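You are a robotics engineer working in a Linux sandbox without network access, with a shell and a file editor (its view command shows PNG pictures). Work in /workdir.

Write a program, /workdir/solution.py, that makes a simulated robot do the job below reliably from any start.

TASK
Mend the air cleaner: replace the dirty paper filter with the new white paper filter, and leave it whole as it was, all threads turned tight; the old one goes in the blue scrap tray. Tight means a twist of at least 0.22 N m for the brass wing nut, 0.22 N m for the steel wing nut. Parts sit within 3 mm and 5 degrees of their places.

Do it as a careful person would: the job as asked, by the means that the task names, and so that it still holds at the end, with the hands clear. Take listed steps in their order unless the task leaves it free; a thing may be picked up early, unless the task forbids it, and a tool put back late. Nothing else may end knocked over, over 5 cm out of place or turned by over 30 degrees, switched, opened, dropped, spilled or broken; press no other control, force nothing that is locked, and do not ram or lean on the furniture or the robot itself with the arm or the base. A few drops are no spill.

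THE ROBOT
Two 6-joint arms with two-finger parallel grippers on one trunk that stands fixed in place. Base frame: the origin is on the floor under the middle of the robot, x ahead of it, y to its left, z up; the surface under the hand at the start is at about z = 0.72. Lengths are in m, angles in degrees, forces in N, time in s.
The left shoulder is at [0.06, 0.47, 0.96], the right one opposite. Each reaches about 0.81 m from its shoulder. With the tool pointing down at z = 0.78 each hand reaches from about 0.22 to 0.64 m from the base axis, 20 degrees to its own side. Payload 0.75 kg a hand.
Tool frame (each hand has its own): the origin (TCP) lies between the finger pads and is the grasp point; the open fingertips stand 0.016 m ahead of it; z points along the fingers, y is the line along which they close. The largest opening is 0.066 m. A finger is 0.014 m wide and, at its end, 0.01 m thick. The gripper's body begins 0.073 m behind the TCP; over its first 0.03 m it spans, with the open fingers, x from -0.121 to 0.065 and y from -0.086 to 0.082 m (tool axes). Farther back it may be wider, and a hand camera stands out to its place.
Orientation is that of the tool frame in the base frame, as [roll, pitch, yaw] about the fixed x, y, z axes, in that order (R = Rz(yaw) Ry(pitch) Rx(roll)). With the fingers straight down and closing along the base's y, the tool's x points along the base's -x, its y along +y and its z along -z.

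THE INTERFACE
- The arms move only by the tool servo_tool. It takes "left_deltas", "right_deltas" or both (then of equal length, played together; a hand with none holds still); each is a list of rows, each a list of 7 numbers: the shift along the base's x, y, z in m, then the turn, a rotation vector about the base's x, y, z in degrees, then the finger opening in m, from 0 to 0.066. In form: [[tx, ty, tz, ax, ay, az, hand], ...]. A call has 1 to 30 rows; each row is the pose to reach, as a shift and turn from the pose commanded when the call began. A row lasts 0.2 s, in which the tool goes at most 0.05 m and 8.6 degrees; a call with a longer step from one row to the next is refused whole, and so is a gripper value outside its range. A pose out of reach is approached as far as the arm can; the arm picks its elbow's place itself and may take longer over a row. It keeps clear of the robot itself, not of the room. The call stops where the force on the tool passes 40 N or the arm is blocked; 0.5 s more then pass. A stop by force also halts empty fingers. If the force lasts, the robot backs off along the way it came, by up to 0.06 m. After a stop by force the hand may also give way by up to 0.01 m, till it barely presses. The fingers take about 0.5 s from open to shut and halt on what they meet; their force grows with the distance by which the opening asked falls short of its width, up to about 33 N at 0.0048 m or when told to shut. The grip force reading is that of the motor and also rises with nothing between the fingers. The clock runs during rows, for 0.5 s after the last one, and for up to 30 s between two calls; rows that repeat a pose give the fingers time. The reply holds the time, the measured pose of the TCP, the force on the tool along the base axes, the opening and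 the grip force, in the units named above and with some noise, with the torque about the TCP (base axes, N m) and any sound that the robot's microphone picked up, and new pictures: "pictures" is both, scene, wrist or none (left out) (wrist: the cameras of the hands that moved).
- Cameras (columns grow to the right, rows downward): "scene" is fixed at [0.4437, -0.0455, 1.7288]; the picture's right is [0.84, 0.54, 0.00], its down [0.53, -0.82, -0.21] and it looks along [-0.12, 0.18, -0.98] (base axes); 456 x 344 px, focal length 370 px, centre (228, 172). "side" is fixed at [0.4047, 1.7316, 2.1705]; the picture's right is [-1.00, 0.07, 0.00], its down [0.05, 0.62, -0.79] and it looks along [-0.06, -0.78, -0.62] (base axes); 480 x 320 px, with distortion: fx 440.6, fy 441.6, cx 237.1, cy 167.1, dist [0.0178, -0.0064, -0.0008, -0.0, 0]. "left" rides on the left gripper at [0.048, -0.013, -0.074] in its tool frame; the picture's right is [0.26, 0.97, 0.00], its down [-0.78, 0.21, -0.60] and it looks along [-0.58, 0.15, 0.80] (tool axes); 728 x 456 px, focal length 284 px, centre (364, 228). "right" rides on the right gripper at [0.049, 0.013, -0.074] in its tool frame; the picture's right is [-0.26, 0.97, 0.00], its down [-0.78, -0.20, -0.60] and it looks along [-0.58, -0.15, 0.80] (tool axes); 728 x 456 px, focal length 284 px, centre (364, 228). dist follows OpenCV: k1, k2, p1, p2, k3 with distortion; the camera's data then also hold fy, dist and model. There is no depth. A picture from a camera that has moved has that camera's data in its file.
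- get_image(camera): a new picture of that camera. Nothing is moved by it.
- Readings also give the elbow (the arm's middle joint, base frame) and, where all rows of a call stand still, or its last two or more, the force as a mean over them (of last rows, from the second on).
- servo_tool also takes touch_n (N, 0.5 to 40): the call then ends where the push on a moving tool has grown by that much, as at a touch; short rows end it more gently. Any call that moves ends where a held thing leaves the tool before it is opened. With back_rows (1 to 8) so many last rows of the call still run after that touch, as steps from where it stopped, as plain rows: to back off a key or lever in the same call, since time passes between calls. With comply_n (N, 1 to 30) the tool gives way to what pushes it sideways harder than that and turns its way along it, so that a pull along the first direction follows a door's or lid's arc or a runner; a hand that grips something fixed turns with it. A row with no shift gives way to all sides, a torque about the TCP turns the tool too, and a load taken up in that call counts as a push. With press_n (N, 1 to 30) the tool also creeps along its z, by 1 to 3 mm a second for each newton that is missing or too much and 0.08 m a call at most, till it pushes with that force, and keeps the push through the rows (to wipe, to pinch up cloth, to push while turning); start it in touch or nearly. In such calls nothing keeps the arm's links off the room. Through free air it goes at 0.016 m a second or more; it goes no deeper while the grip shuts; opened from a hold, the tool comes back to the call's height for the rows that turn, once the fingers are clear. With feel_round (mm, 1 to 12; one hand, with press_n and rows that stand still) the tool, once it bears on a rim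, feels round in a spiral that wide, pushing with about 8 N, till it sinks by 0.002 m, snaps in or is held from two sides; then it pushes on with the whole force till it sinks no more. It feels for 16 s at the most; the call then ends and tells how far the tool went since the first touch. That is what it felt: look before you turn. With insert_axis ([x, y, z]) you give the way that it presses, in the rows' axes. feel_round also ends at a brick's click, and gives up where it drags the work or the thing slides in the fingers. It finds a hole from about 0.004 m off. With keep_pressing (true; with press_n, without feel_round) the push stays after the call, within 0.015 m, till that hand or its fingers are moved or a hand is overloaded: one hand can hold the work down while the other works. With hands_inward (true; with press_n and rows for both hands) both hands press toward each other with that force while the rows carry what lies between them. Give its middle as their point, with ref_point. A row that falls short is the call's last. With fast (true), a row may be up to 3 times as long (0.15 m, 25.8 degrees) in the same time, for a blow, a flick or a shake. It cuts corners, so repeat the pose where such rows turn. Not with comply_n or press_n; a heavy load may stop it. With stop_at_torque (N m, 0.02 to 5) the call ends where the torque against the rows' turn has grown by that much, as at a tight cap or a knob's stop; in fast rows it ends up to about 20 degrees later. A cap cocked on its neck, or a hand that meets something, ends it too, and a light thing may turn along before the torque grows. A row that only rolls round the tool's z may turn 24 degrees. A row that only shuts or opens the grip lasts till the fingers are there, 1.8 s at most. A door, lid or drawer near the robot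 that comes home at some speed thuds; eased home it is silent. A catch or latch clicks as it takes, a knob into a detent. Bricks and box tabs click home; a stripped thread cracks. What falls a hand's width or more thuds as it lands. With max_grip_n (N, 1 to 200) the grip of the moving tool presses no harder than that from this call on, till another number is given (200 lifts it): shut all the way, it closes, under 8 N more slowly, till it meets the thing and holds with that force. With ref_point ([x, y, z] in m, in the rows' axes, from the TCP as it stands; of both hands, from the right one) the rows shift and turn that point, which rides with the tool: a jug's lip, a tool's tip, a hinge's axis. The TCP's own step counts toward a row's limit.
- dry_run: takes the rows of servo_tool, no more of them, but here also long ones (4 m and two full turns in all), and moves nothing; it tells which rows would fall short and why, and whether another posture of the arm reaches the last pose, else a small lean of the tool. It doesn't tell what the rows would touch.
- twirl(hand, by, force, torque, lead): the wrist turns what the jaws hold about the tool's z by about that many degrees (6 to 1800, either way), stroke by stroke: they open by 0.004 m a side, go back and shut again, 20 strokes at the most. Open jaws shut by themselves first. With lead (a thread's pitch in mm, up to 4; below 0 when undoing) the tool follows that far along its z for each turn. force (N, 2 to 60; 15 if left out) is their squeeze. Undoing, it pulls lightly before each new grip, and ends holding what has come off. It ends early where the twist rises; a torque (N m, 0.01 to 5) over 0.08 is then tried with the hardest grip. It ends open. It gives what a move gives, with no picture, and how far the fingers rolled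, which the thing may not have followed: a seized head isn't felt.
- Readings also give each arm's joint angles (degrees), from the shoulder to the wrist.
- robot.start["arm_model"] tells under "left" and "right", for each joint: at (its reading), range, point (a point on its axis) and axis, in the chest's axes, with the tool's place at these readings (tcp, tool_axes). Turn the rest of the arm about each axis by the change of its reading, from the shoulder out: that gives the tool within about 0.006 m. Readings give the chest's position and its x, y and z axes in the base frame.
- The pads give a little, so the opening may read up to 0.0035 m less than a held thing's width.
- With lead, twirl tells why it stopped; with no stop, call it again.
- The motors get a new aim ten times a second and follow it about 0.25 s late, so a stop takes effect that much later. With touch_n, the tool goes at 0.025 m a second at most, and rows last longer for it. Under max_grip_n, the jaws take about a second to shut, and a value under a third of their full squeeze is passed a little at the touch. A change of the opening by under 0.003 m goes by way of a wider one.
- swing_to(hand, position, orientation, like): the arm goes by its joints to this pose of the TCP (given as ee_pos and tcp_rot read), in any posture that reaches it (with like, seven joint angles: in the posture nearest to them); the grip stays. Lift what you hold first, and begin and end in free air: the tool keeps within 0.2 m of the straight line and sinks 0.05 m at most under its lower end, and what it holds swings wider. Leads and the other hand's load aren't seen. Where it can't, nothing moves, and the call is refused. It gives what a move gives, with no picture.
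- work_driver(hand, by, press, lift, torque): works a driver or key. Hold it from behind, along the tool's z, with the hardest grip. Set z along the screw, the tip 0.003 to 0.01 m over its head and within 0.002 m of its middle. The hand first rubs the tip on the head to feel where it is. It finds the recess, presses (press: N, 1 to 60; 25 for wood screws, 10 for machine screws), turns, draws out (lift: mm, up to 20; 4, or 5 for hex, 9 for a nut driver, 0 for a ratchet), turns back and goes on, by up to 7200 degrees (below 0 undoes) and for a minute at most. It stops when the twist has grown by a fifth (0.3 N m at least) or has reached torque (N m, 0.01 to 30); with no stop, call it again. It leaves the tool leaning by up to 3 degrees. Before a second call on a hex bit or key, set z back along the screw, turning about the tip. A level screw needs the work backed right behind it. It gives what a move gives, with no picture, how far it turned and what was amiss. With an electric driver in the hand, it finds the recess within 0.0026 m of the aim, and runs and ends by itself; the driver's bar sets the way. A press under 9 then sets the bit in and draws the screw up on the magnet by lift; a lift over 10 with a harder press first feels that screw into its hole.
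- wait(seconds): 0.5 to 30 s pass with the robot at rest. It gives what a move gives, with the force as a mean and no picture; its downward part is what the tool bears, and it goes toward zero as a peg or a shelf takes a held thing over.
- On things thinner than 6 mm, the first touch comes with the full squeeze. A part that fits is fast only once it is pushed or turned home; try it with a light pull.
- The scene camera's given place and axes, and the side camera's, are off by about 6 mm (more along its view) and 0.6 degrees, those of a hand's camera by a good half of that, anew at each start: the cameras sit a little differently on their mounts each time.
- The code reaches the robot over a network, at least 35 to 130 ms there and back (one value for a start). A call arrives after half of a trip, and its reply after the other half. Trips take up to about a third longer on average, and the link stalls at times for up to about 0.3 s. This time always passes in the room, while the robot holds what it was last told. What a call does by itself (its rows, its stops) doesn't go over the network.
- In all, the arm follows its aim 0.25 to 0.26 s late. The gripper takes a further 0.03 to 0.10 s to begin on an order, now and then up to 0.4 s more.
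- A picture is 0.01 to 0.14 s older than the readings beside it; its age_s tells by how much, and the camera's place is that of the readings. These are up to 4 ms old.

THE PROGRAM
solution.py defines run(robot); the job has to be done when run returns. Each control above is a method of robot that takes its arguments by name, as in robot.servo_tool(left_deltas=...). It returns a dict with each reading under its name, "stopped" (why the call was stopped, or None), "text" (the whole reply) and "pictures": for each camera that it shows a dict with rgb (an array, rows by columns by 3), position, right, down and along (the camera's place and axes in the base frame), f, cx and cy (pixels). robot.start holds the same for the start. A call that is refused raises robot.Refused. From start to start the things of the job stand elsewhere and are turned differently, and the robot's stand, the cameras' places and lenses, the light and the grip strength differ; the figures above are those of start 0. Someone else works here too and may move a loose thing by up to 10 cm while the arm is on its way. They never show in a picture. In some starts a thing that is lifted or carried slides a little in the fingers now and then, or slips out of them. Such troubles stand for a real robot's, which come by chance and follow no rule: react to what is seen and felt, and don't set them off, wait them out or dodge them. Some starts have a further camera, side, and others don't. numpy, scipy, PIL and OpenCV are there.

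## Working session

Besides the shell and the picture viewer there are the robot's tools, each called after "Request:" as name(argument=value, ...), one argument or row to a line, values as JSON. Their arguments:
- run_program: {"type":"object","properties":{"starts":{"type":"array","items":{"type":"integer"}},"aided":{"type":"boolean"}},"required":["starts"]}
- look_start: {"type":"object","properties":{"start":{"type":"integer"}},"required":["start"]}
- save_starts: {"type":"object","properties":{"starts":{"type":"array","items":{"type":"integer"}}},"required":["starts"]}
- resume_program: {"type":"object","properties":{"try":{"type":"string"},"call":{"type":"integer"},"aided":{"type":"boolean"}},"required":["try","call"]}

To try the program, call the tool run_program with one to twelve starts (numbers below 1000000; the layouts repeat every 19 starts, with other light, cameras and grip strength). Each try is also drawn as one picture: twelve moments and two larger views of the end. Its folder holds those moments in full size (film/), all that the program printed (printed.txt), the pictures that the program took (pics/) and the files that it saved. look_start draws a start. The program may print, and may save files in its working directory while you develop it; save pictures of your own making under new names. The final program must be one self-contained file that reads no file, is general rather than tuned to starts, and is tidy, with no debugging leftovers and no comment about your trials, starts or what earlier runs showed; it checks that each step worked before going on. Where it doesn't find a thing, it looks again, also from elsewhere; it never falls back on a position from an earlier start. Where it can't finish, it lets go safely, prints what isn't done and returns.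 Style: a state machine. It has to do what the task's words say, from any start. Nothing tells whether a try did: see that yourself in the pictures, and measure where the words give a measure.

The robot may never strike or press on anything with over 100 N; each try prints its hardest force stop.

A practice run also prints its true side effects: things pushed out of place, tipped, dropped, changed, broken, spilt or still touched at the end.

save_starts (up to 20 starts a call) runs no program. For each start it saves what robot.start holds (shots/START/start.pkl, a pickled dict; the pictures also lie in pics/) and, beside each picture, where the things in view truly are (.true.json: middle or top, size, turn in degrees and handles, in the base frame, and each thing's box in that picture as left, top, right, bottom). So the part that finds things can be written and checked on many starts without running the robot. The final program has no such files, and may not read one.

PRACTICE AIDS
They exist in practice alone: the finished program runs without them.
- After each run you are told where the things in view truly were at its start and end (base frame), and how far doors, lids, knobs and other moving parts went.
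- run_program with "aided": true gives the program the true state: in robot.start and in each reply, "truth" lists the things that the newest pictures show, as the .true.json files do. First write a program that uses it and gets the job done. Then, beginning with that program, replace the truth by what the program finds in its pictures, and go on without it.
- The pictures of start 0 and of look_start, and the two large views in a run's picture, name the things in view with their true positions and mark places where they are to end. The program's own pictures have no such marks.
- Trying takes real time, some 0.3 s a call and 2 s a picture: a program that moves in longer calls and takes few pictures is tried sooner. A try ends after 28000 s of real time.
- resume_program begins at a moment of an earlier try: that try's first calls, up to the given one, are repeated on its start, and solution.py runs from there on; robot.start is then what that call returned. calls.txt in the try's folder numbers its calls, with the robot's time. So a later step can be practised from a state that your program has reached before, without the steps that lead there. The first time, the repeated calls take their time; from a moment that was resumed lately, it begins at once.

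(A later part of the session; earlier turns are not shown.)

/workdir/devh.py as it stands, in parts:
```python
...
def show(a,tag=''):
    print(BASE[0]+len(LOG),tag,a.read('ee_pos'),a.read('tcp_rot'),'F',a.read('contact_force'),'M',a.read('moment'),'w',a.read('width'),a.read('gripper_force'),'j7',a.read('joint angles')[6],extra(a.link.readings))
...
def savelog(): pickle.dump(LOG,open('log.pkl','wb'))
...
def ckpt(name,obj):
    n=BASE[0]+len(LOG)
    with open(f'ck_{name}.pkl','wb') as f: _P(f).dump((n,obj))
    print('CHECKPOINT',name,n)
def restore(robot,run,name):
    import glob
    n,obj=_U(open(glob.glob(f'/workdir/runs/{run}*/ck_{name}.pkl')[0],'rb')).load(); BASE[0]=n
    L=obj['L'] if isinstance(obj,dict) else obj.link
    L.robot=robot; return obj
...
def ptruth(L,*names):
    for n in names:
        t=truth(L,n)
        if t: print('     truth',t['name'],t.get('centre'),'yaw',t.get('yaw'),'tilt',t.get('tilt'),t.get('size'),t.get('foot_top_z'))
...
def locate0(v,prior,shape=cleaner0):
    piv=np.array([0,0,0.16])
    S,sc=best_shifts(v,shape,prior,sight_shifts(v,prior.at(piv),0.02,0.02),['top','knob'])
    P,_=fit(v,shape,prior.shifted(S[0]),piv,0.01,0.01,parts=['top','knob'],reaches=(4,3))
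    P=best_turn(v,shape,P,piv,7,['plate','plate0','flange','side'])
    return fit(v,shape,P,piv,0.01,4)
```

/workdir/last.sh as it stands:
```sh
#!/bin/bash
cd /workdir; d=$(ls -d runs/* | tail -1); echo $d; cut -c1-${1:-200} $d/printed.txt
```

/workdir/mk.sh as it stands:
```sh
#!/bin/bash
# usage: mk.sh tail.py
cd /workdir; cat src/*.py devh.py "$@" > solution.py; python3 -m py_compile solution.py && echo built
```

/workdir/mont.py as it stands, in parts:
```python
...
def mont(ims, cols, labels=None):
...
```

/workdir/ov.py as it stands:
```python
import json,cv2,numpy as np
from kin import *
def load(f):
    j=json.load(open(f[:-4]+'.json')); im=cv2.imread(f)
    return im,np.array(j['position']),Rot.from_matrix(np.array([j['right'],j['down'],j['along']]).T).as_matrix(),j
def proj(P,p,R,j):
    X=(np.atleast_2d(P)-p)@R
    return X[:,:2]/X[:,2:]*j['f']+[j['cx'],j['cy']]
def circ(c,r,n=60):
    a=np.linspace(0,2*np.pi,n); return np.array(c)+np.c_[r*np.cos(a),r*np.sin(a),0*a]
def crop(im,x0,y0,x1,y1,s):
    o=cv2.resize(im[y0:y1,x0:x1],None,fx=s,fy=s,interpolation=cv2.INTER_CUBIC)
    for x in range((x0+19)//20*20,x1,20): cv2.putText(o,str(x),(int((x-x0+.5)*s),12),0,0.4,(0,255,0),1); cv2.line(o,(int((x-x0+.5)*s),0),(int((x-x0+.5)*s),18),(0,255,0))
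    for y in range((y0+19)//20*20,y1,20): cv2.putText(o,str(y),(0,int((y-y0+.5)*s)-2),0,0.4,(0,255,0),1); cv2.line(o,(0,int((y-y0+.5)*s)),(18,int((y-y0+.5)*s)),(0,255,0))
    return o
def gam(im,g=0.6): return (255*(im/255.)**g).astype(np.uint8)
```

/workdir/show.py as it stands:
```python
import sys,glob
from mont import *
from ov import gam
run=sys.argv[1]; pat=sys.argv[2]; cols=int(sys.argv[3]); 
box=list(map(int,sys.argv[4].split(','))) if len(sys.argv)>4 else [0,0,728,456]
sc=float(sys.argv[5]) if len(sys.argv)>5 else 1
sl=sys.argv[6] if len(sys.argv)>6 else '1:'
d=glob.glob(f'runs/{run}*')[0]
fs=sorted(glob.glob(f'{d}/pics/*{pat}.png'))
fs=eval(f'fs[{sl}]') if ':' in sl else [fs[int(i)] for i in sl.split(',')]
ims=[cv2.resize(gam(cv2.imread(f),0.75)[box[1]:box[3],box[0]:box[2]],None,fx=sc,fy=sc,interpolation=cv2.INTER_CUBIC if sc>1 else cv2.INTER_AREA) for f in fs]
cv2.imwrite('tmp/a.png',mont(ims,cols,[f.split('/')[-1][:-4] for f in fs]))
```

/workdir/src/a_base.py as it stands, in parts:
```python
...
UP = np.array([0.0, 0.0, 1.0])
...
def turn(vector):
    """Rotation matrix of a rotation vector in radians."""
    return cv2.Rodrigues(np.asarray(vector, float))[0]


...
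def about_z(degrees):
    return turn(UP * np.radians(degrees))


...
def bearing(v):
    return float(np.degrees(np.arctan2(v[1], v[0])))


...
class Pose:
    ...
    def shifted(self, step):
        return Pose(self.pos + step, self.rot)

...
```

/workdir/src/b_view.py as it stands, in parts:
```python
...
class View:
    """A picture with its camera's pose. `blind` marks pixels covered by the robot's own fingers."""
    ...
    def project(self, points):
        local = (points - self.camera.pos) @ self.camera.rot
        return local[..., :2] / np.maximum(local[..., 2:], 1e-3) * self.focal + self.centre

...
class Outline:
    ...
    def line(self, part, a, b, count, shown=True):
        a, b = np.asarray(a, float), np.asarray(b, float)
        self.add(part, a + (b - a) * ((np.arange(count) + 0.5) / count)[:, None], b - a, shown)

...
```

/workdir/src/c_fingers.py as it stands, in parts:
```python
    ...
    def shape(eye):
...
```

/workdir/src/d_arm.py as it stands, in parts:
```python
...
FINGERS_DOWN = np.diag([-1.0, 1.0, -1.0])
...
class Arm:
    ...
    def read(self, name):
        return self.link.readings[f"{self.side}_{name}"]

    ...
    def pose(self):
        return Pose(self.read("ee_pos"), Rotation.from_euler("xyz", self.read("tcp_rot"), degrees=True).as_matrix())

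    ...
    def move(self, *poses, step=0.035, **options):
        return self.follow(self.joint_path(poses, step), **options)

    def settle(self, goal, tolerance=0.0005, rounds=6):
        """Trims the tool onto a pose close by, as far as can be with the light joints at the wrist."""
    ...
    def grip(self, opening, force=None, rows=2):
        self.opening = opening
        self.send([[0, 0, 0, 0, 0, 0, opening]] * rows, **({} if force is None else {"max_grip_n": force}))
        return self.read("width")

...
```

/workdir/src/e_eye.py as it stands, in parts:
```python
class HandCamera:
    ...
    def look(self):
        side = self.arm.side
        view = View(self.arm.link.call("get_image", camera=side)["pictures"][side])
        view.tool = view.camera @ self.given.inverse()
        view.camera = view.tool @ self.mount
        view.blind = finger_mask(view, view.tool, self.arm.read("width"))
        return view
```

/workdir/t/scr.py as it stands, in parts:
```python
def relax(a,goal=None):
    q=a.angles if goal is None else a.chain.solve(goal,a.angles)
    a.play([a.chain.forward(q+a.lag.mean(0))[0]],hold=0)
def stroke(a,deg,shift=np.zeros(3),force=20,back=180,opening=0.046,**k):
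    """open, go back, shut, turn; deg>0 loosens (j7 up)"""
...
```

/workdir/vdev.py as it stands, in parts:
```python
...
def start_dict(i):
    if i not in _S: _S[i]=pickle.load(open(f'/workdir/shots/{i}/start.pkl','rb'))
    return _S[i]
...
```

Request:
resume_program(
  try="015_start9",
  call=31,
  aided=true,
)

```text
start 9: the program ran to its end; ended at 160 s after 29 calls; force stops 0; side effects: ac outer nut is still touched; picture: runs/016_start9/film.png
truly, at the start (base frame, m): white paper filter middle [0.396, 0.347, 0.75], turned 94.0 degrees; air cleaner cover middle [0.405, 0.15, 0.837], turned -90.0 degrees; steel wing nut middle [0.405, 0.15, 0.897], turned -90.0 degrees; scrap top [0.4, -0.05, 0.724], turned -90.0 degrees; blue scrap tray middle [0.4, -0.05, 0.735], turned -90.0 degrees; air cleaner base middle [0.405, 0.15, 0.81], turned -90.0 degrees; torch middle [0.645, -0.18, 0.742], turned -90.0 degrees
truly, at the end (base frame, m): white paper filter middle [0.396, 0.347, 0.75], turned 94.0 degrees; air cleaner cover middle [0.406, 0.15, 0.837], turned -90.0 degrees; steel wing nut middle [0.406, 0.15, 0.903], turned 89.0 degrees; scrap top [0.4, -0.05, 0.724], turned -90.0 degrees; air cleaner base middle [0.405, 0.15, 0.81], turned -90.0 degrees; blue scrap tray middle [0.4, -0.05, 0.735], turned -90.0 degrees; torch middle [0.645, -0.18, 0.742], turned -90.0 degrees
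.913]
CHECKPOINT s13 40
41 stroke 14 5.5 [0.4061, 0.1495, 0.9126] [-179.5, 1.7, -93.1] F [0.4, -2.7, 1.4] M [-0.05, 0.05, 0.02] w 0.013 29.2 j7 130.8 
CHECKPOINT s14 41
42 stroke 15 5.4 [0.4054, 0.1486, 0.9135] [-179.4, 1.7, -92.6] F [-1.3, 1.3, 0.7] M [-0.05, -0.04, -0.03] w 0.013 30.2 j7 131.4 
     truth steel wing nut [0.405, 0.15, 0.904] yaw 67.0 tilt 1 [0.037, 0.015, 0.018] [0.895, 0.913]
CHECKPOINT s15 43
44 stroke 16 5.3 [0.4061, 0.1492, 0.9134] [-179.4, 1.7, -93.1] F [-2.4, 1.9, 1.4] M [-0.26, -0.12, -0.03] w 0.013 29.9 j7 130.8 
CHECKPOINT s16 44
45 stroke 17 5.2 [0.4057, 0.1491, 0.9142] [-179.5, 1.7, -92.9] F [-2.7, 1.1, 0.6] M [-0.14, -0.11, -0.01] w 0.013 30.0 j7 131.1 
     truth steel wing nut [0.405, 0.15, 0.904] yaw 66.0 tilt 1 [0.037, 0.015, 0.018] [0.894, 0.913]
CHECKPOINT s17 46
47 stroke 18 5.5 [0.4057, 0.1492, 0.9141] [-179.5, 1.6, -93.0] F [1.1, -1.9, 0.0] M [0.0, 0.11, 0.03] w 0.013 30.0 j7 130.9 
CHECKPOINT s18 47
48 stroke 19 5.2 [0.4057, 0.1489, 0.9162] [-179.5, 1.7, -93.1] F [-2.9, 0.6, 0.0] M [0.02, 0.18, 0.0] w 0.013 30.2 j7 130.9 
     truth steel wing nut [0.405, 0.15, 0.903] yaw 65.0 tilt 1 [0.037, 0.015, 0.018] [0.894, 0.912]
CHECKPOINT s19 49
50 stroke 20 5.3 [0.4062, 0.1494, 0.9161] [-179.4, 1.8, -92.6] F [-1.0, 1.4, 0.5] M [-0.1, -0.05, -0.02] w 0.013 30.0 j7 131.4 
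CHECKPOINT s20 50
51 stroke 21 5.2 [0.4059, 0.149, 0.9164] [-179.4, 1.8, -93.1] F [-0.9, 2.6, 0.3] M [-0.22, -0.09, 0.01] w 0.013 29.9 j7 130.9 
     truth steel wing nut [0.405, 0.15, 0.903] yaw 66.0 tilt 0 [0.037, 0.015, 0.018] [0.894, 0.912]
CHECKPOINT s21 52
53 stroke 22 5.3 [0.406, 0.1492, 0.9166] [-179.5, 1.7, -92.9] F [-0.7, 0.7, 0.2] M [-0.1, 0.02, 0.04] w 0.013 29.6 j7 131.0 
CHECKPOINT s22 53
54 stroke 23 5.2 [0.4061, 0.1495, 0.917] [-179.4, 1.8, -93.1] F [0.2, -0.9, -0.1] M [-0.08, 0.09, 0.0] w 0.013 27.8 j7 130.8 
     truth steel wing nut [0.405, 0.15, 0.903] yaw 66.0 tilt 0 [0.037, 0.015, 0.018] [0.894, 0.912]
CHECKPOINT s23 55
56 stroke 24 5.2 [0.4061, 0.1492, 0.9182] [-179.4, 1.7, -92.9] F [1.1, -1.4, -0.2] M [0.05, 0.16, 0.02] w 0.013 30.2 j7 131.0 
CHECKPOINT s24 56
57 stroke 25 5.3 [0.4061, 0.1497, 0.9187] [-179.5, 1.7, -92.9] F [-0.5, -1.3, 0.3] M [0.1, -0.01, -0.03] w 0.0029 29.9 j7 130.9 
     truth steel wing nut [0.406, 0.15, 0.903] yaw 89.0 tilt 1 [0.037, 0.015, 0.018] [0.894, 0.912]
CHECKPOINT s25 58
     truth steel wing nut [0.406, 0.15, 0.903] yaw 89.0 tilt 1 [0.037, 0.015, 0.018] [0.894, 0.912]
real 199.90527391433716 sim 160.0
```

```bash
cd /workdir; ./last.sh 220 | grep -v CHECK | head -42
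```

```text
runs/016_start9
the robot refused servo_tool: row 2 steps farther than a row can; nothing moved
32 stroke 8 6.1 [0.4055, 0.1491, 0.9086] [-179.4, 1.6, -93.3] F [-2.9, 1.4, 0.6] M [0.01, 0.24, -0.01] w 0.013 30.2 j7 130.7 
33 stroke 9 5.0 [0.4057, 0.1487, 0.9099] [-179.4, 1.5, -93.4] F [1.6, -2.4, 0.0] M [0.08, 0.32, 0.0] w 0.0131 30.3 j7 130.6 
     truth steel wing nut [0.405, 0.15, 0.901] yaw 65.0 tilt 0 [0.037, 0.015, 0.018] [0.892, 0.91]
35 stroke 10 5.3 [0.4059, 0.1485, 0.9107] [-179.4, 1.5, -93.1] F [3.4, -4.0, 1.3] M [0.09, 0.34, 0.0] w 0.0131 30.3 j7 130.9 
36 stroke 11 5.2 [0.4058, 0.1489, 0.9107] [-179.4, 1.6, -93.5] F [-6.2, 5.3, -2.6] M [-0.24, -0.26, -0.08] w 0.0131 29.5 j7 130.5 
     truth steel wing nut [0.405, 0.15, 0.902] yaw 65.0 tilt 0 [0.037, 0.015, 0.018] [0.893, 0.911]
38 stroke 12 6.1 [0.4056, 0.1487, 0.9115] [-179.4, 1.6, -93.4] F [-3.1, 2.6, -0.4] M [-0.08, 0.08, -0.07] w 0.0131 29.6 j7 130.6 
39 stroke 13 5.1 [0.4056, 0.1492, 0.9125] [-179.5, 1.7, -93.0] F [-4.2, 3.7, 0.3] M [-0.2, -0.15, 0.04] w 0.0131 30.2 j7 131.0 
     truth steel wing nut [0.405, 0.15, 0.903] yaw 65.0 tilt 1 [0.037, 0.015, 0.018] [0.894, 0.913]
41 stroke 14 5.5 [0.4061, 0.1495, 0.9126] [-179.5, 1.7, -93.1] F [0.4, -2.7, 1.4] M [-0.05, 0.05, 0.02] w 0.013 29.2 j7 130.8 
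42 stroke 15 5.4 [0.4054, 0.1486, 0.9135] [-179.4, 1.7, -92.6] F [-1.3, 1.3, 0.7] M [-0.05, -0.04, -0.03] w 0.013 30.2 j7 131.4 
     truth steel wing nut [0.405, 0.15, 0.904] yaw 67.0 tilt 1 [0.037, 0.015, 0.018] [0.895, 0.913]
44 stroke 16 5.3 [0.4061, 0.1492, 0.9134] [-179.4, 1.7, -93.1] F [-2.4, 1.9, 1.4] M [-0.26, -0.12, -0.03] w 0.013 29.9 j7 130.8 
45 stroke 17 5.2 [0.4057, 0.1491, 0.9142] [-179.5, 1.7, -92.9] F [-2.7, 1.1, 0.6] M [-0.14, -0.11, -0.01] w 0.013 30.0 j7 131.1 
     truth steel wing nut [0.405, 0.15, 0.904] yaw 66.0 tilt 1 [0.037, 0.015, 0.018] [0.894, 0.913]
47 stroke 18 5.5 [0.4057, 0.1492, 0.9141] [-179.5, 1.6, -93.0] F [1.1, -1.9, 0.0] M [0.0, 0.11, 0.03] w 0.013 30.0 j7 130.9 
48 stroke 19 5.2 [0.4057, 0.1489, 0.9162] [-179.5, 1.7, -93.1] F [-2.9, 0.6, 0.0] M [0.02, 0.18, 0.0] w 0.013 30.2 j7 130.9 
     truth steel wing nut [0.405, 0.15, 0.903] yaw 65.0 tilt 1 [0.037, 0.015, 0.018] [0.894, 0.912]
50 stroke 20 5.3 [0.4062, 0.1494, 0.9161] [-179.4, 1.8, -92.6] F [-1.0, 1.4, 0.5] M [-0.1, -0.05, -0.02] w 0.013 30.0 j7 131.4 
51 stroke 21 5.2 [0.4059, 0.149, 0.9164] [-179.4, 1.8, -93.1] F [-0.9, 2.6, 0.3] M [-0.22, -0.09, 0.01] w 0.013 29.9 j7 130.9 
     truth steel wing nut [0.405, 0.15, 0.903] yaw 66.0 tilt 0 [0.037, 0.015, 0.018] [0.894, 0.912]
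53 stroke 22 5.3 [0.406, 0.1492, 0.9166] [-179.5, 1.7, -92.9] F [-0.7, 0.7, 0.2] M [-0.1, 0.02, 0.04] w 0.013 29.6 j7 131.0 
54 stroke 23 5.2 [0.4061, 0.1495, 0.917] [-179.4, 1.8, -93.1] F [0.2, -0.9, -0.1] M [-0.08, 0.09, 0.0] w 0.013 27.8 j7 130.8 
     truth steel wing nut [0.405, 0.15, 0.903] yaw 66.0 tilt 0 [0.037, 0.015, 0.018] [0.894, 0.912]
56 stroke 24 5.2 [0.4061, 0.1492, 0.9182] [-179.4, 1.7, -92.9] F [1.1, -1.4, -0.2] M [0.05, 0.16, 0.02] w 0.013 30.2 j7 131.0 
57 stroke 25 5.3 [0.4061, 0.1497, 0.9187] [-179.5, 1.7, -92.9] F [-0.5, -1.3, 0.3] M [0.1, -0.01, -0.03] w 0.0029 29.9 j7 130.9 
     truth steel wing nut [0.406, 0.15, 0.903] yaw 89.0 tilt 1 [0.037, 0.015, 0.018] [0.894, 0.912]
     truth steel wing nut [0.406, 0.15, 0.903] yaw 89.0 tilt 1 [0.037, 0.015, 0.018] [0.894, 0.912]
real 199.90527391433716 sim 160.0
```

```bash
cd /workdir; cat > topv.py <<'EOF'
from vdev import *
import sys
def top(v,z=0.72,x0=0.1,x1=0.8,y0=-0.45,y1=0.6,res=0.0027):
    xs=np.arange(x1,x0,-res); ys=np.arange(y1,y0,-res)
    P=np.dstack([*np.meshgrid(xs,ys,indexing='ij'),np.full((len(xs),len(ys)),z)])
    im=cv2.remap(v.rgb[:,:,::-1],v.project(P).astype(np.float32),None,cv2.INTER_LINEAR)
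    f=lambda x,y:(int((y1-y)/res),int((x1-x)/res))
    for x in np.arange(0.2,0.8,0.1):
        for y in np.arange(-0.4,0.6,0.1): cv2.circle(im,f(x,y),1,(0,0,255),-1)
    for sy in (0.47,-0.47): cv2.circle(im,f(0.06,sy),int(0.57/res),(0,255,0),1)
    cv2.line(im,f(0.1,0),f(0.8,0),(255,0,0),1)
    return im
if __name__=='__main__':
    cv2.imwrite('tmp/a.png',mont([top(View(start_dict(i)['pictures']['scene'])) for i in range(19)],4,list(range(19))))
EOF
python3 topv.py
```

```text
(no output)
```

View /workdir/tmp/a.png

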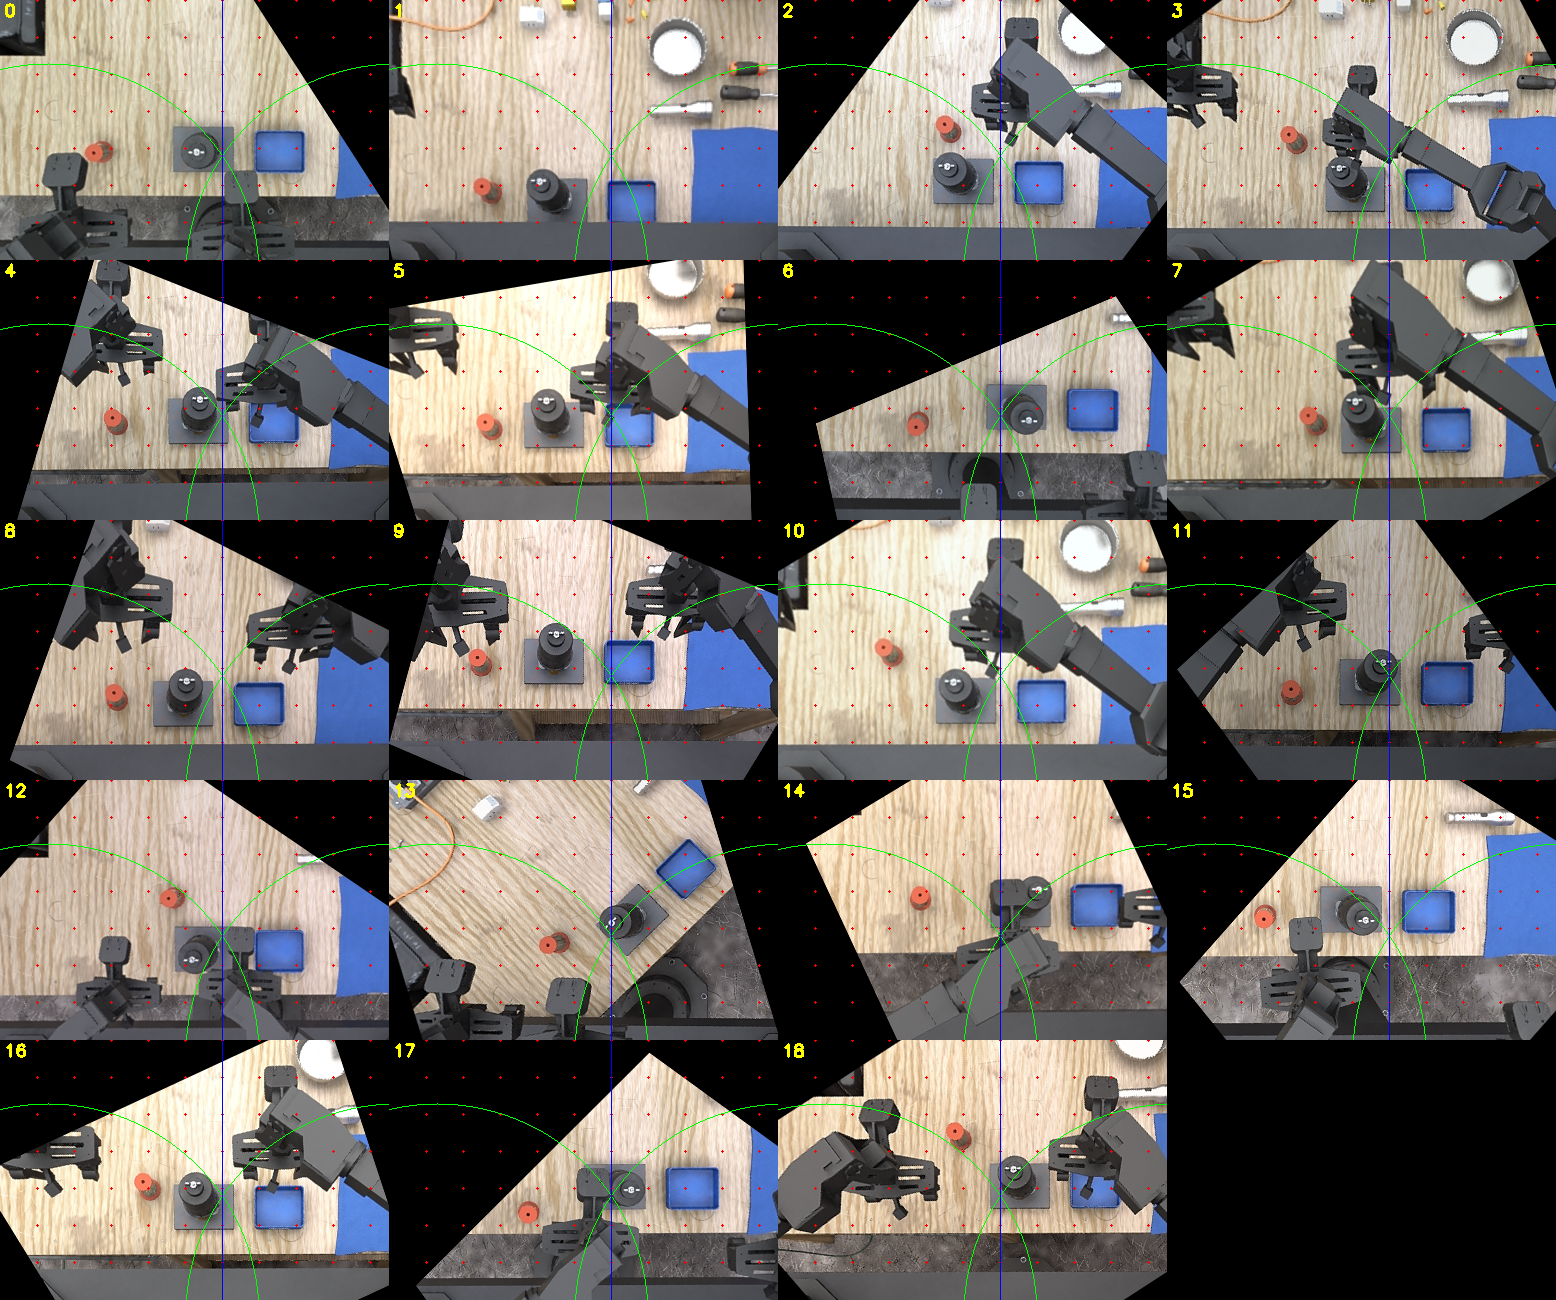

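```bash
cd /workdir; cat > t/t4.py <<'EOF'
def run(robot):
    D=restore(robot,'016','s15'); L,a,cam,S=D['L'],D['a'],D['cam'],D['S']; t0=time.time()
    P=a.pose; a.move(P.shifted(S.axis*0.012),step=0.006); show(a,'lift'); cam.look(); ptruth(L,'steel')
    a.move(P.shifted(S.axis*0.03)); 
    def at(z,yaw=90): return S@Pose([0,0,z],about_z(yaw)@FINGERS_DOWN)
    R=at(0,90).rot
    spot=Pose([0.53,0.30,0.7388],R)
    a.move(Pose(a.pose.pos,R),spot.shifted(UP*0.2),spot.shifted(UP*0.02)); show(a,'above'); cam.look(); ptruth(L,'steel')
    a.move(spot.shifted(-UP*0.006),step=0.006,learn=False); show(a,'down'); relax(a); show(a,'relaxed')
    a.grip(0.046); a.move(spot.shifted(UP*0.012),step=0.01); cam.look(); ptruth(L,'steel')
    a.opening=0.066; a.move(spot.shifted(UP*0.05)); cam.look()
    a.move(spot.shifted(UP*0.2),at(0.21)); v=cam.look()
    S,sup=locate0(v,S); print(S.pos,sup)
    a.move(at(0.172).shifted([-0.0016,0,0]),step=0.01); show(a,'knob'); a.grip(0,200); show(a,'grip'); cam.look(); ptruth(L,'cover')
    ckpt('knob',D)
    P=a.pose; a.move(P.shifted(S.axis*0.13),step=0.015); show(a,'lift'); cam.look(); ptruth(L,'cover','brass','dirty')
    spot=Pose([0.45,0.48,0.72+0.106],R)
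    a.move(Pose([0.45,0.48,1.0],R),spot.shifted(UP*0.02)); cam.look(); ptruth(L,'cover')
    a.move(spot.shifted(-UP*0.006),step=0.006,learn=False); show(a,'down'); relax(a)
    a.grip(0.066); a.move(spot.shifted(UP*0.04)); cam.look(); ptruth(L,'cover')
    a.move(spot.shifted(UP*0.14),at(0.22)); cam.look(); ptruth(L,'cover','brass','dirty','base')
    D['S']=S; ckpt('open',D)
    a.move(at(0.18)); cam.look()
    a.move(at(0.18,0)); cam.look()
    az=bearing(S.pos-a.chain.shoulder)
    for lean,z,back in ((25,0.16,0.03),(45,0.14,0.05),(55,0.11,0.05)):
        Rl=about_z(az)@turn([0,-np.radians(lean),0])@FINGERS_DOWN
        a.move(Pose(S.at([0,0,z])-Rl[:,2]*back,Rl)); cam.look()
    print('real',time.time()-t0,'sim',L.readings['time_s']); savelog()
EOF
./mk.sh t/scr.py t/t4.py
```

```text
built
```

Request:
resume_program(
  try="016_start9",
  call=43,
  aided=true,
)

```text
start 9: the program ran to its end; ended at 156 s after 39 calls; force stops 0; side effects: none; picture: runs/017_start9/film.png
truly, at the start (base frame, m): white paper filter middle [0.396, 0.347, 0.75], turned 94.0 degrees; air cleaner cover middle [0.405, 0.15, 0.837], turned -90.0 degrees; steel wing nut middle [0.405, 0.15, 0.897], turned -90.0 degrees; scrap top [0.4, -0.05, 0.724], turned -90.0 degrees; blue scrap tray middle [0.4, -0.05, 0.735], turned -90.0 degrees; air cleaner base middle [0.405, 0.15, 0.81], turned -90.0 degrees; torch middle [0.645, -0.18, 0.742], turned -90.0 degrees
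truly, at the end (base frame, m): white paper filter middle [0.396, 0.347, 0.75], turned 94.0 degrees; yellow foam sleeve middle [0.406, 0.15, 0.812], turned -90.0 degrees; brass wing nut middle [0.405, 0.15, 0.855], turned -90.0 degrees; air cleaner cover middle [0.455, 0.475, 0.771], turned -85.0 degrees; steel wing nut middle [0.533, 0.298, 0.729], turned -23.0 degrees; dirty paper filter middle [0.405, 0.15, 0.816], turned -90.0 degrees; scrap top [0.4, -0.05, 0.724], turned -90.0 degrees; air cleaner base middle [0.405, 0.15, 0.81], turned -90.0 degrees; blue scrap tray middle [0.4, -0.05, 0.735], turned -90.0 degrees; torch middle [0.645, -0.18, 0.742], turned -90.0 degrees
44 lift [0.4062, 0.1488, 0.9248] [-179.4, 1.7, -92.6] F [2.2, -2.1, -5.9] M [-0.29, -0.12, -0.06] w 0.0125 30.1 j7 131.4 
     truth steel wing nut [0.406, 0.15, 0.916] yaw 66.0 tilt 0 [0.037, 0.015, 0.018] [0.907, 0.925]
48 above [0.5314, 0.3008, 0.7598] [178.5, 0.4, 178.1] F [0.0, -0.3, 4.3] M [0.07, 0.3, 0.0] w 0.0125 30.1 j7 19.5 
     truth steel wing nut [0.532, 0.302, 0.751] yaw -23.0 tilt 0 [0.037, 0.015, 0.018] [0.742, 0.76]
50 down [0.5314, 0.2974, 0.7377] [178.8, 0.5, 178.0] F [-12.0, 4.9, 10.3] M [0.13, 0.37, 0.09] w 0.0125 30.0 j7 19.5 
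51 relaxed [0.5317, 0.2971, 0.7379] [178.9, 0.5, 178.0] F [-1.2, 1.3, -0.6] M [-0.02, -0.2, -0.03] w 0.0125 29.7 j7 19.5 
     truth steel wing nut [0.533, 0.298, 0.729] yaw -23.0 tilt 0 [0.037, 0.015, 0.018] [0.72, 0.738]
[0.4086 0.155  0.7197] {'side': 0.55, 'top': 0.9142857142857143, 'flange': 0.64, 'knob': 0.975, 'plate': 0.9523809523809523, 'knobfoot': 0.8, 'all': 0.8584905660377359}
59 knob [0.4059, 0.1521, 0.8909] [178.3, -0.5, 177.8] F [1.6, -0.9, 4.3] M [0.18, 0.28, 0.03] w 0.0655 0.0 j7 41.1 
60 grip [0.4049, 0.1505, 0.8905] [178.5, -0.5, 177.7] F [4.8, -7.1, 12.2] M [0.23, 0.24, 0.01] w 0.0394 30.9 j7 41.1 
     truth air cleaner cover [0.405, 0.151, 0.837] yaw -89.0 tilt 0 [0.081, 0.081, 0.102] [0.786, 0.888]
CHECKPOINT knob 61
62 lift [0.4041, 0.1476, 1.0173] [178.5, -0.8, 177.5] F [-10.9, 9.9, -6.5] M [-0.13, -0.27, -0.01] w 0.0394 29.6 j7 40.8 
     truth air cleaner cover [0.404, 0.148, 0.964] yaw -90.0 tilt 0 [0.081, 0.081, 0.102] [0.912, 1.015]
     truth air cleaner cover [0.453, 0.484, 0.791] yaw -85.0 tilt 2 [0.081, 0.081, 0.102] [0.738, 0.844]
66 down [0.4533, 0.4784, 0.8258] [178.5, 0.8, 177.8] F [-1.8, 1.2, 10.8] M [0.1, 0.41, -0.06] w 0.0391 29.5 j7 -1.4 
     truth air cleaner cover [0.455, 0.475, 0.771] yaw -85.0 tilt 0 [0.081, 0.081, 0.102] [0.72, 0.822]
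     truth air cleaner cover [0.455, 0.475, 0.771] yaw -85.0 tilt 0 [0.081, 0.081, 0.102] [0.72, 0.822]
     truth brass wing nut [0.405, 0.15, 0.855] yaw -90.0 tilt 0 [0.037, 0.017, 0.018] [0.846, 0.864]
     truth dirty paper filter [0.405, 0.15, 0.816] yaw -90.0 tilt 0 [0.058, 0.058, 0.06] [0.786, 0.846]
     truth air cleaner base [0.405, 0.15, 0.81] yaw -90.0 tilt 0 [0.16, 0.12, 0.181] [0.72, 0.901]
CHECKPOINT open 72
real 79.99285554885864 sim 155.7
```

```bash
cd /workdir; ./last.sh 220 | head -42; python3 show.py 017 left 3 100,0,620,400 1 -14:
```

```text
runs/017_start9
44 lift [0.4062, 0.1488, 0.9248] [-179.4, 1.7, -92.6] F [2.2, -2.1, -5.9] M [-0.29, -0.12, -0.06] w 0.0125 30.1 j7 131.4 
     truth steel wing nut [0.406, 0.15, 0.916] yaw 66.0 tilt 0 [0.037, 0.015, 0.018] [0.907, 0.925]
48 above [0.5314, 0.3008, 0.7598] [178.5, 0.4, 178.1] F [0.0, -0.3, 4.3] M [0.07, 0.3, 0.0] w 0.0125 30.1 j7 19.5 
     truth steel wing nut [0.532, 0.302, 0.751] yaw -23.0 tilt 0 [0.037, 0.015, 0.018] [0.742, 0.76]
50 down [0.5314, 0.2974, 0.7377] [178.8, 0.5, 178.0] F [-12.0, 4.9, 10.3] M [0.13, 0.37, 0.09] w 0.0125 30.0 j7 19.5 
51 relaxed [0.5317, 0.2971, 0.7379] [178.9, 0.5, 178.0] F [-1.2, 1.3, -0.6] M [-0.02, -0.2, -0.03] w 0.0125 29.7 j7 19.5 
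     truth steel wing nut [0.533, 0.298, 0.729] yaw -23.0 tilt 0 [0.037, 0.015, 0.018] [0.72, 0.738]
[0.4086 0.155  0.7197] {'side': 0.55, 'top': 0.9142857142857143, 'flange': 0.64, 'knob': 0.975, 'plate': 0.9523809523809523, 'knobfoot': 0.8, 'all': 0.8584905660377359}
59 knob [0.4059, 0.1521, 0.8909] [178.3, -0.5, 177.8] F [1.6, -0.9, 4.3] M [0.18, 0.28, 0.03] w 0.0655 0.0 j7 41.1 
60 grip [0.4049, 0.1505, 0.8905] [178.5, -0.5, 177.7] F [4.8, -7.1, 12.2] M [0.23, 0.24, 0.01] w 0.0394 30.9 j7 41.1 
     truth air cleaner cover [0.405, 0.151, 0.837] yaw -89.0 tilt 0 [0.081, 0.081, 0.102] [0.786, 0.888]
CHECKPOINT knob 61
62 lift [0.4041, 0.1476, 1.0173] [178.5, -0.8, 177.5] F [-10.9, 9.9, -6.5] M [-0.13, -0.27, -0.01] w 0.0394 29.6 j7 40.8 
     truth air cleaner cover [0.404, 0.148, 0.964] yaw -90.0 tilt 0 [0.081, 0.081, 0.102] [0.912, 1.015]
     truth air cleaner cover [0.453, 0.484, 0.791] yaw -85.0 tilt 2 [0.081, 0.081, 0.102] [0.738, 0.844]
66 down [0.4533, 0.4784, 0.8258] [178.5, 0.8, 177.8] F [-1.8, 1.2, 10.8] M [0.1, 0.41, -0.06] w 0.0391 29.5 j7 -1.4 
     truth air cleaner cover [0.455, 0.475, 0.771] yaw -85.0 tilt 0 [0.081, 0.081, 0.102] [0.72, 0.822]
     truth air cleaner cover [0.455, 0.475, 0.771] yaw -85.0 tilt 0 [0.081, 0.081, 0.102] [0.72, 0.822]
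     truth brass wing nut [0.405, 0.15, 0.855] yaw -90.0 tilt 0 [0.037, 0.017, 0.018] [0.846, 0.864]
     truth dirty paper filter [0.405, 0.15, 0.816] yaw -90.0 tilt 0 [0.058, 0.058, 0.06] [0.786, 0.846]
     truth air cleaner base [0.405, 0.15, 0.81] yaw -90.0 tilt 0 [0.16, 0.12, 0.181] [0.72, 0.901]
CHECKPOINT open 72
real 79.99285554885864 sim 155.7
```

View /workdir/tmp/a.png

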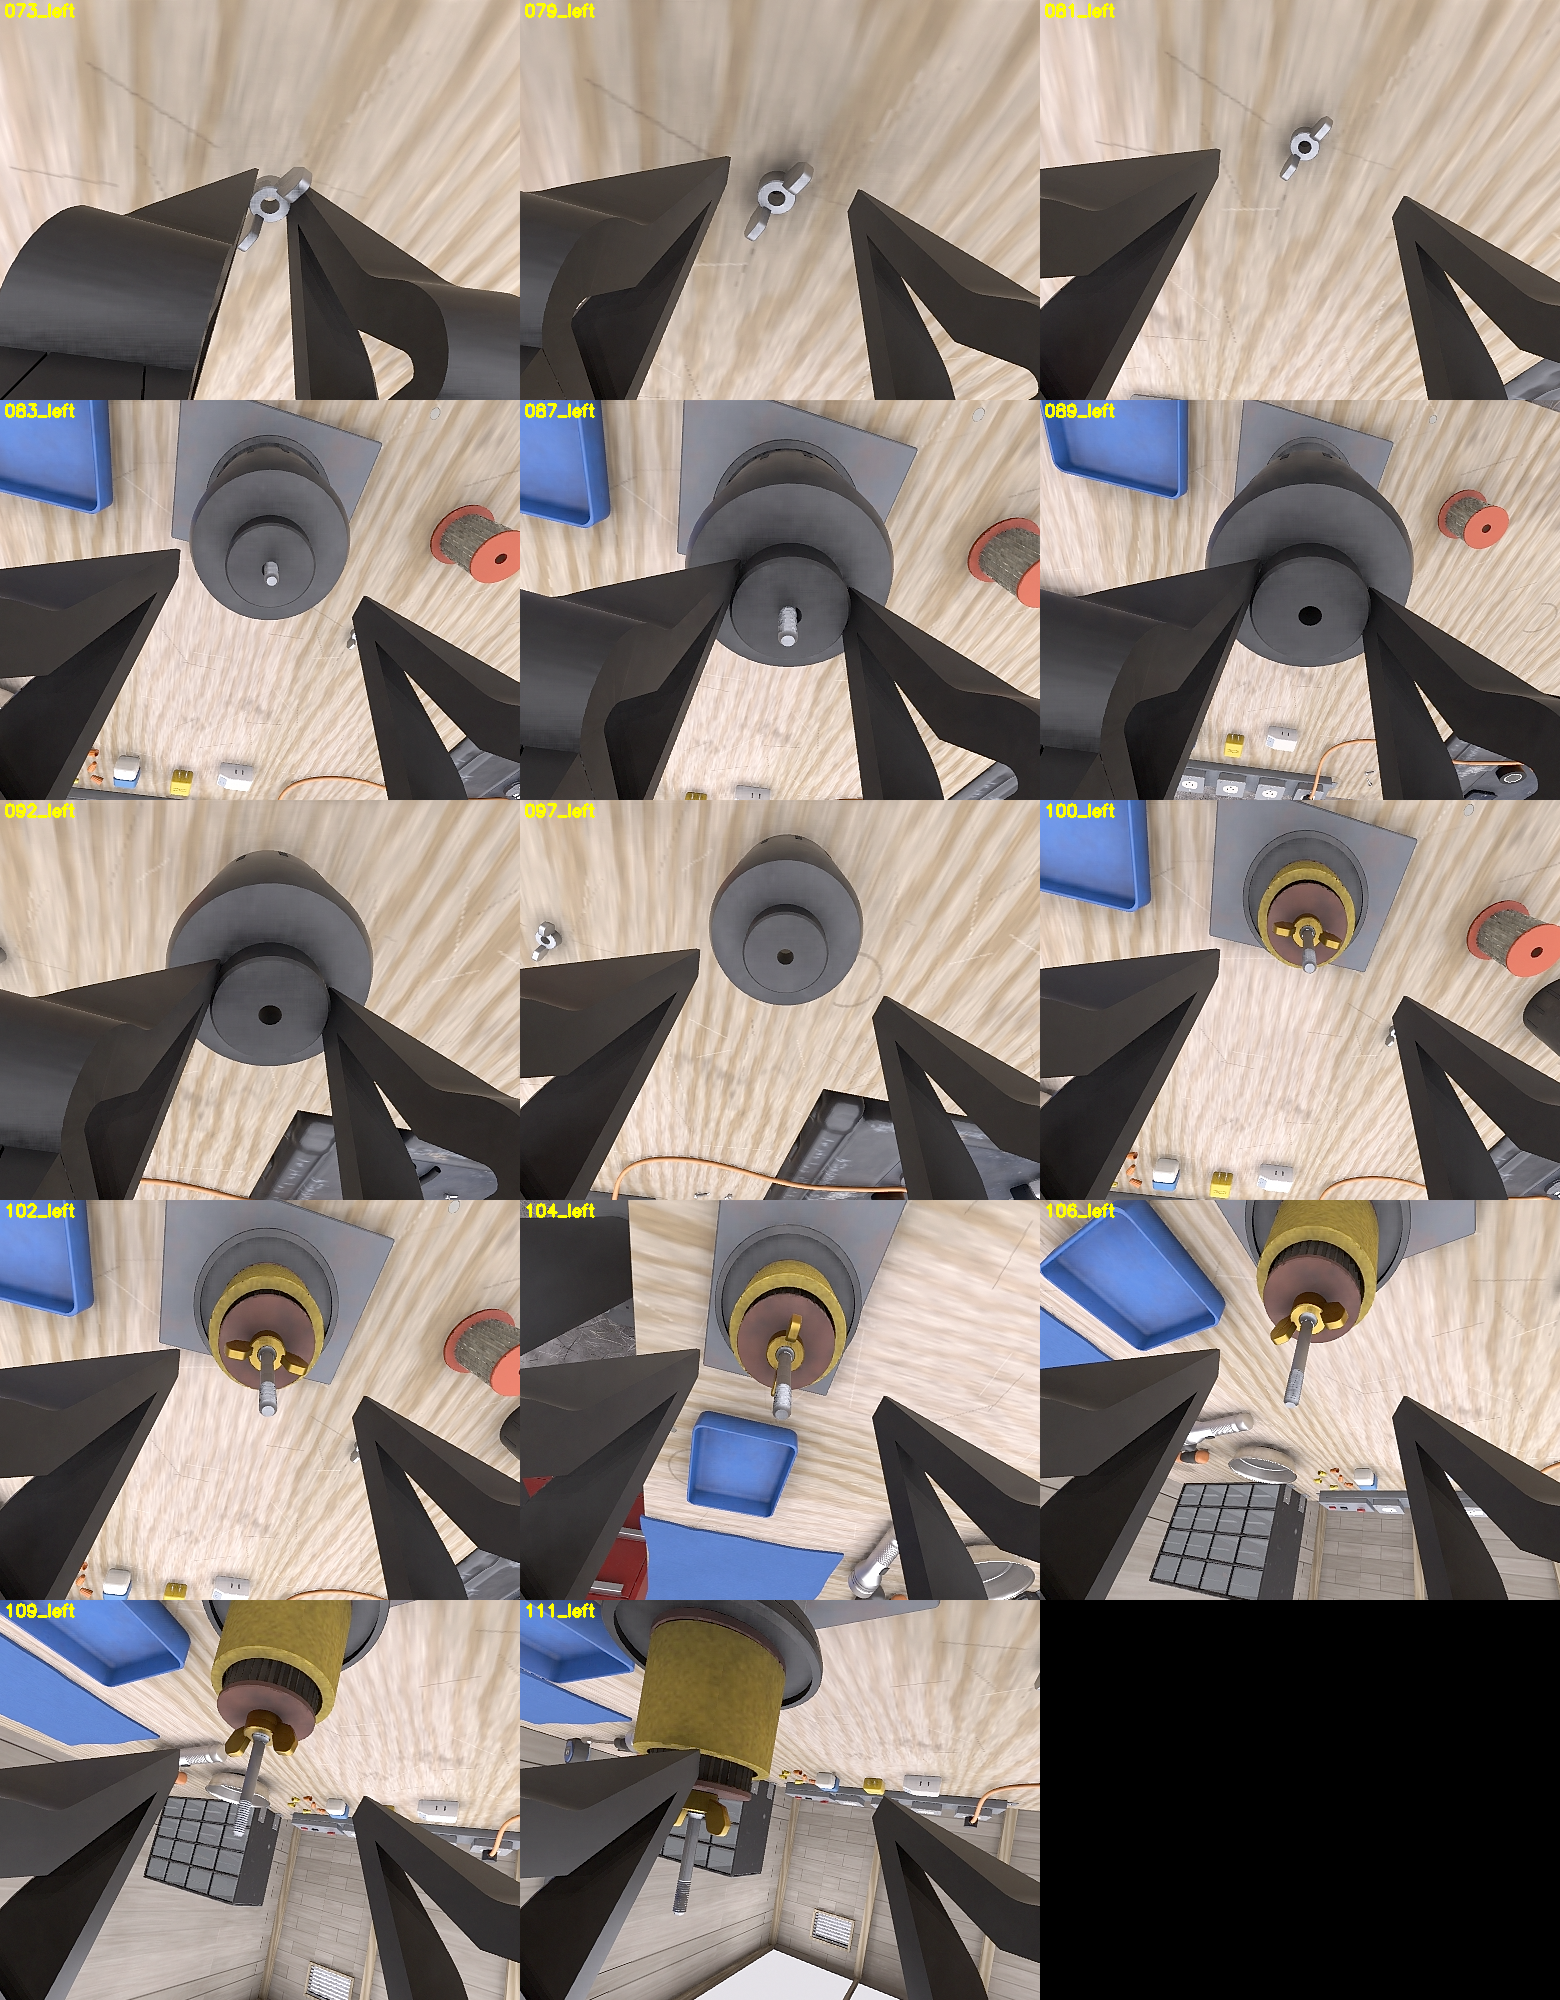

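```bash
cd /workdir; python3 - <<'EOF'
import pickle
L=pickle.load(open('runs/017_start9/log.pkl','rb'))
for t in L[-1][2]['truth']: print(t)
from vdev import *
import ov
ims=[]
for n,b in (('102',(280,20,460,230)),('109',(290,0,470,245)),('111',(210,0,440,320))):
    im=gam(cv2.imread(f'runs/017_start9/pics/{n}_left.png'),0.7); ims.append(ov.crop(im,*b,3))
cv2.imwrite('tmp/a.png',np.hstack([np.pad(i,((0,960-i.shape[0]),(0,0),(0,0))) for i in ims]))
EOF
```

```text
{'name': 'white paper filter', 'centre': [0.396, 0.347, 0.75], 'size': [0.058, 0.058, 0.06], 'yaw': 94.0, 'tilt': 0, 'foot_top_z': [0.72, 0.78]}
{'name': 'yellow foam sleeve', 'centre': [0.406, 0.15, 0.812], 'size': [0.058, 0.058, 0.044], 'yaw': -90.0, 'tilt': 0, 'foot_top_z': [0.79, 0.834]}
{'name': 'brass wing nut', 'centre': [0.405, 0.15, 0.855], 'size': [0.037, 0.017, 0.018], 'yaw': -90.0, 'tilt': 0, 'foot_top_z': [0.846, 0.864]}
{'name': 'air cleaner cover', 'centre': [0.455, 0.475, 0.771], 'size': [0.081, 0.081, 0.102], 'yaw': -85.0, 'tilt': 0, 'foot_top_z': [0.72, 0.822]}
{'name': 'steel wing nut', 'centre': [0.533, 0.298, 0.729], 'size': [0.037, 0.015, 0.018], 'yaw': -23.0, 'tilt': 0, 'foot_top_z': [0.72, 0.738]}
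{'name': 'dirty paper filter', 'centre': [0.405, 0.15, 0.816], 'size': [0.058, 0.058, 0.06], 'yaw': -90.0, 'tilt': 0, 'foot_top_z': [0.786, 0.846]}
{'name': 'scrap', 'top': [0.4, -0.05, 0.724], 'size': [0.124, 0.104], 'yaw': -90.0}
{'name': 'air cleaner base', 'centre': [0.405, 0.15, 0.81], 'size': [0.16, 0.12, 0.181], 'yaw': -90.0, 'tilt': 0, 'foot_top_z': [0.72, 0.901]}
{'name': 'blue scrap tray', 'centre': [0.4, -0.05, 0.735], 'size': [0.13, 0.11, 0.03], 'yaw': -90.0, 'tilt': 0, 'foot_top_z': [0.72, 0.75]}
{'name': 'torch', 'centre': [0.645, -0.18, 0.742], 'size': [0.167, 0.044, 0.044], 'yaw': -90.0, 'tilt': 0, 'foot_top_z': [0.72, 0.764], 'handles': [[0.644, -0.157, 0.738]]}
```

View /workdir/tmp/a.png

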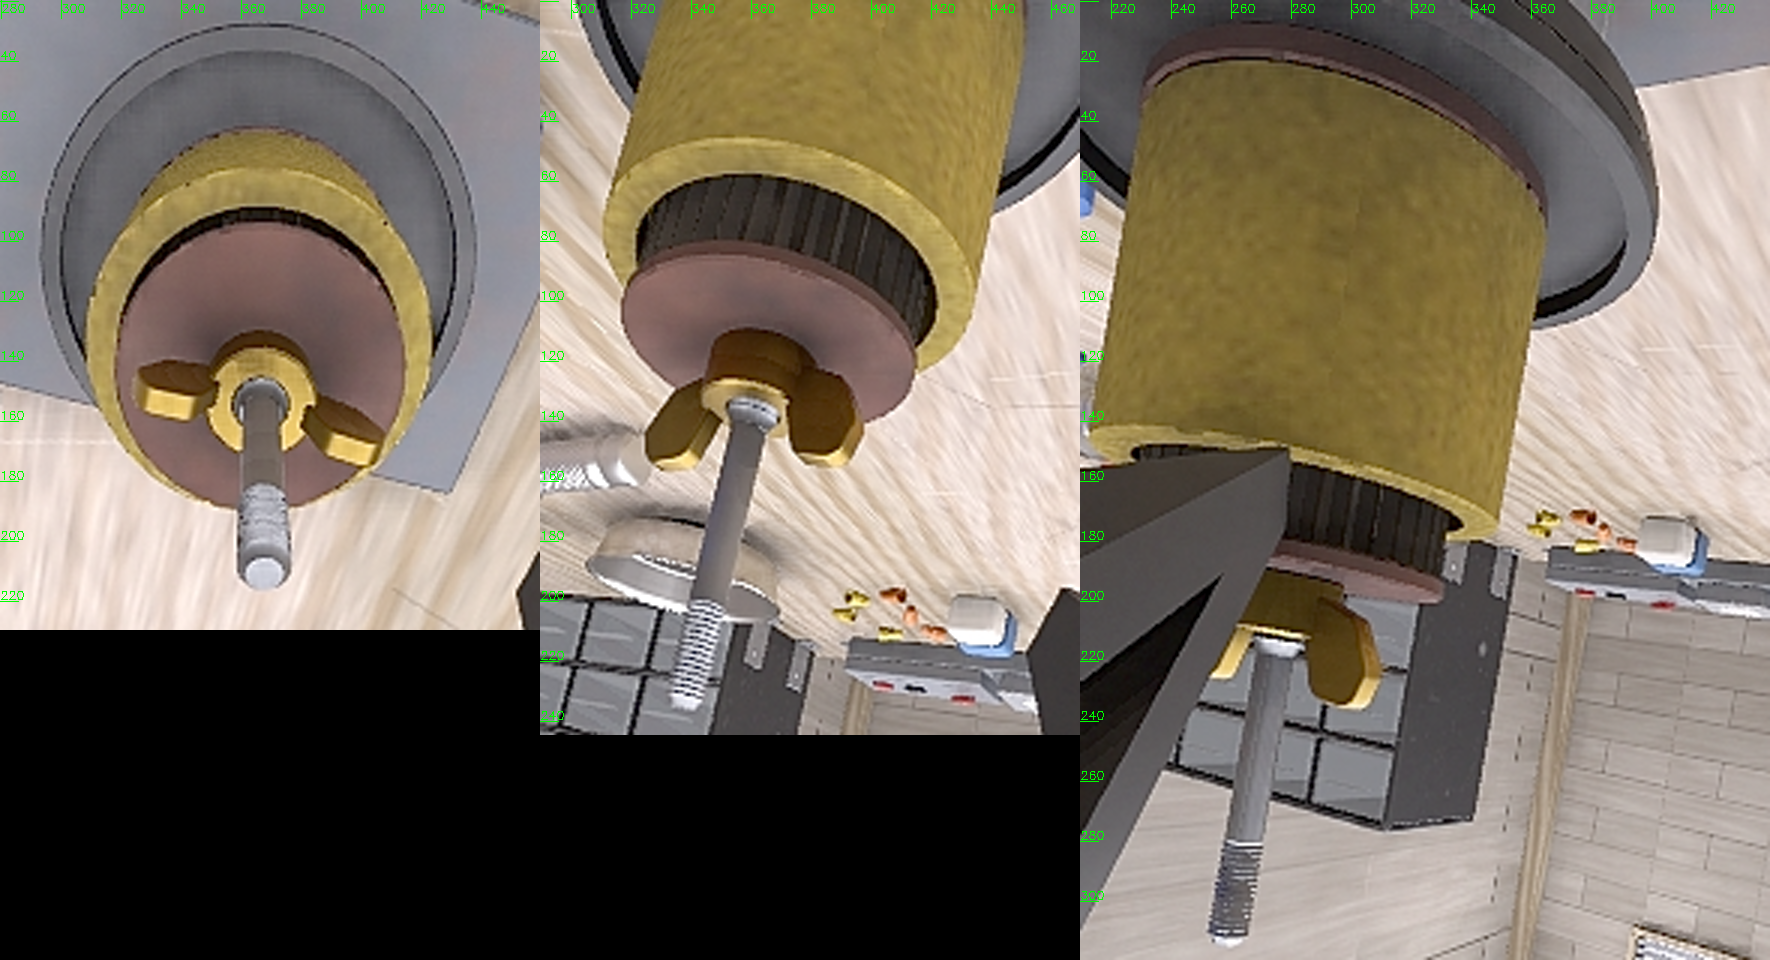

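```bash
cd /workdir; cat > t/t5.py <<'EOF'
def run(robot):
    D=restore(robot,'017','open'); L,a,cam,S=D['L'],D['a'],D['cam'],D['S']; t0=time.time()
    def at(z,yaw=90): return (S@Pose([0,0,z],about_z(yaw)@FINGERS_DOWN)).shifted([-0.001,0,0])
    a.move(at(0.18,180)); a.move(at(0.126+0.0185,180),step=0.01); a.settle(at(0.126+0.0185,180),0.001,3); relax(a); show(a); z0=a.pose.pos[2]
    shift=np.zeros(3)
    for k in range(0,20):
        o=stroke(a,180,shift,200); show(a,'stroke %d'%k)
        if o['stopped']: break
        shift=UP*(0.0005+0.5*(z0+0.0005*(k+1)-a.pose.pos[2]))
        if k%2==1: cam.look(); ptruth(L,'brass','dirty')
        ckpt('s%d'%k,D)
        if a.read('width')<0.012: break
    print('real',time.time()-t0,'sim',L.readings['time_s']); savelog()
EOF
./mk.sh t/scr.py t/t5.py
```

```text
built
```

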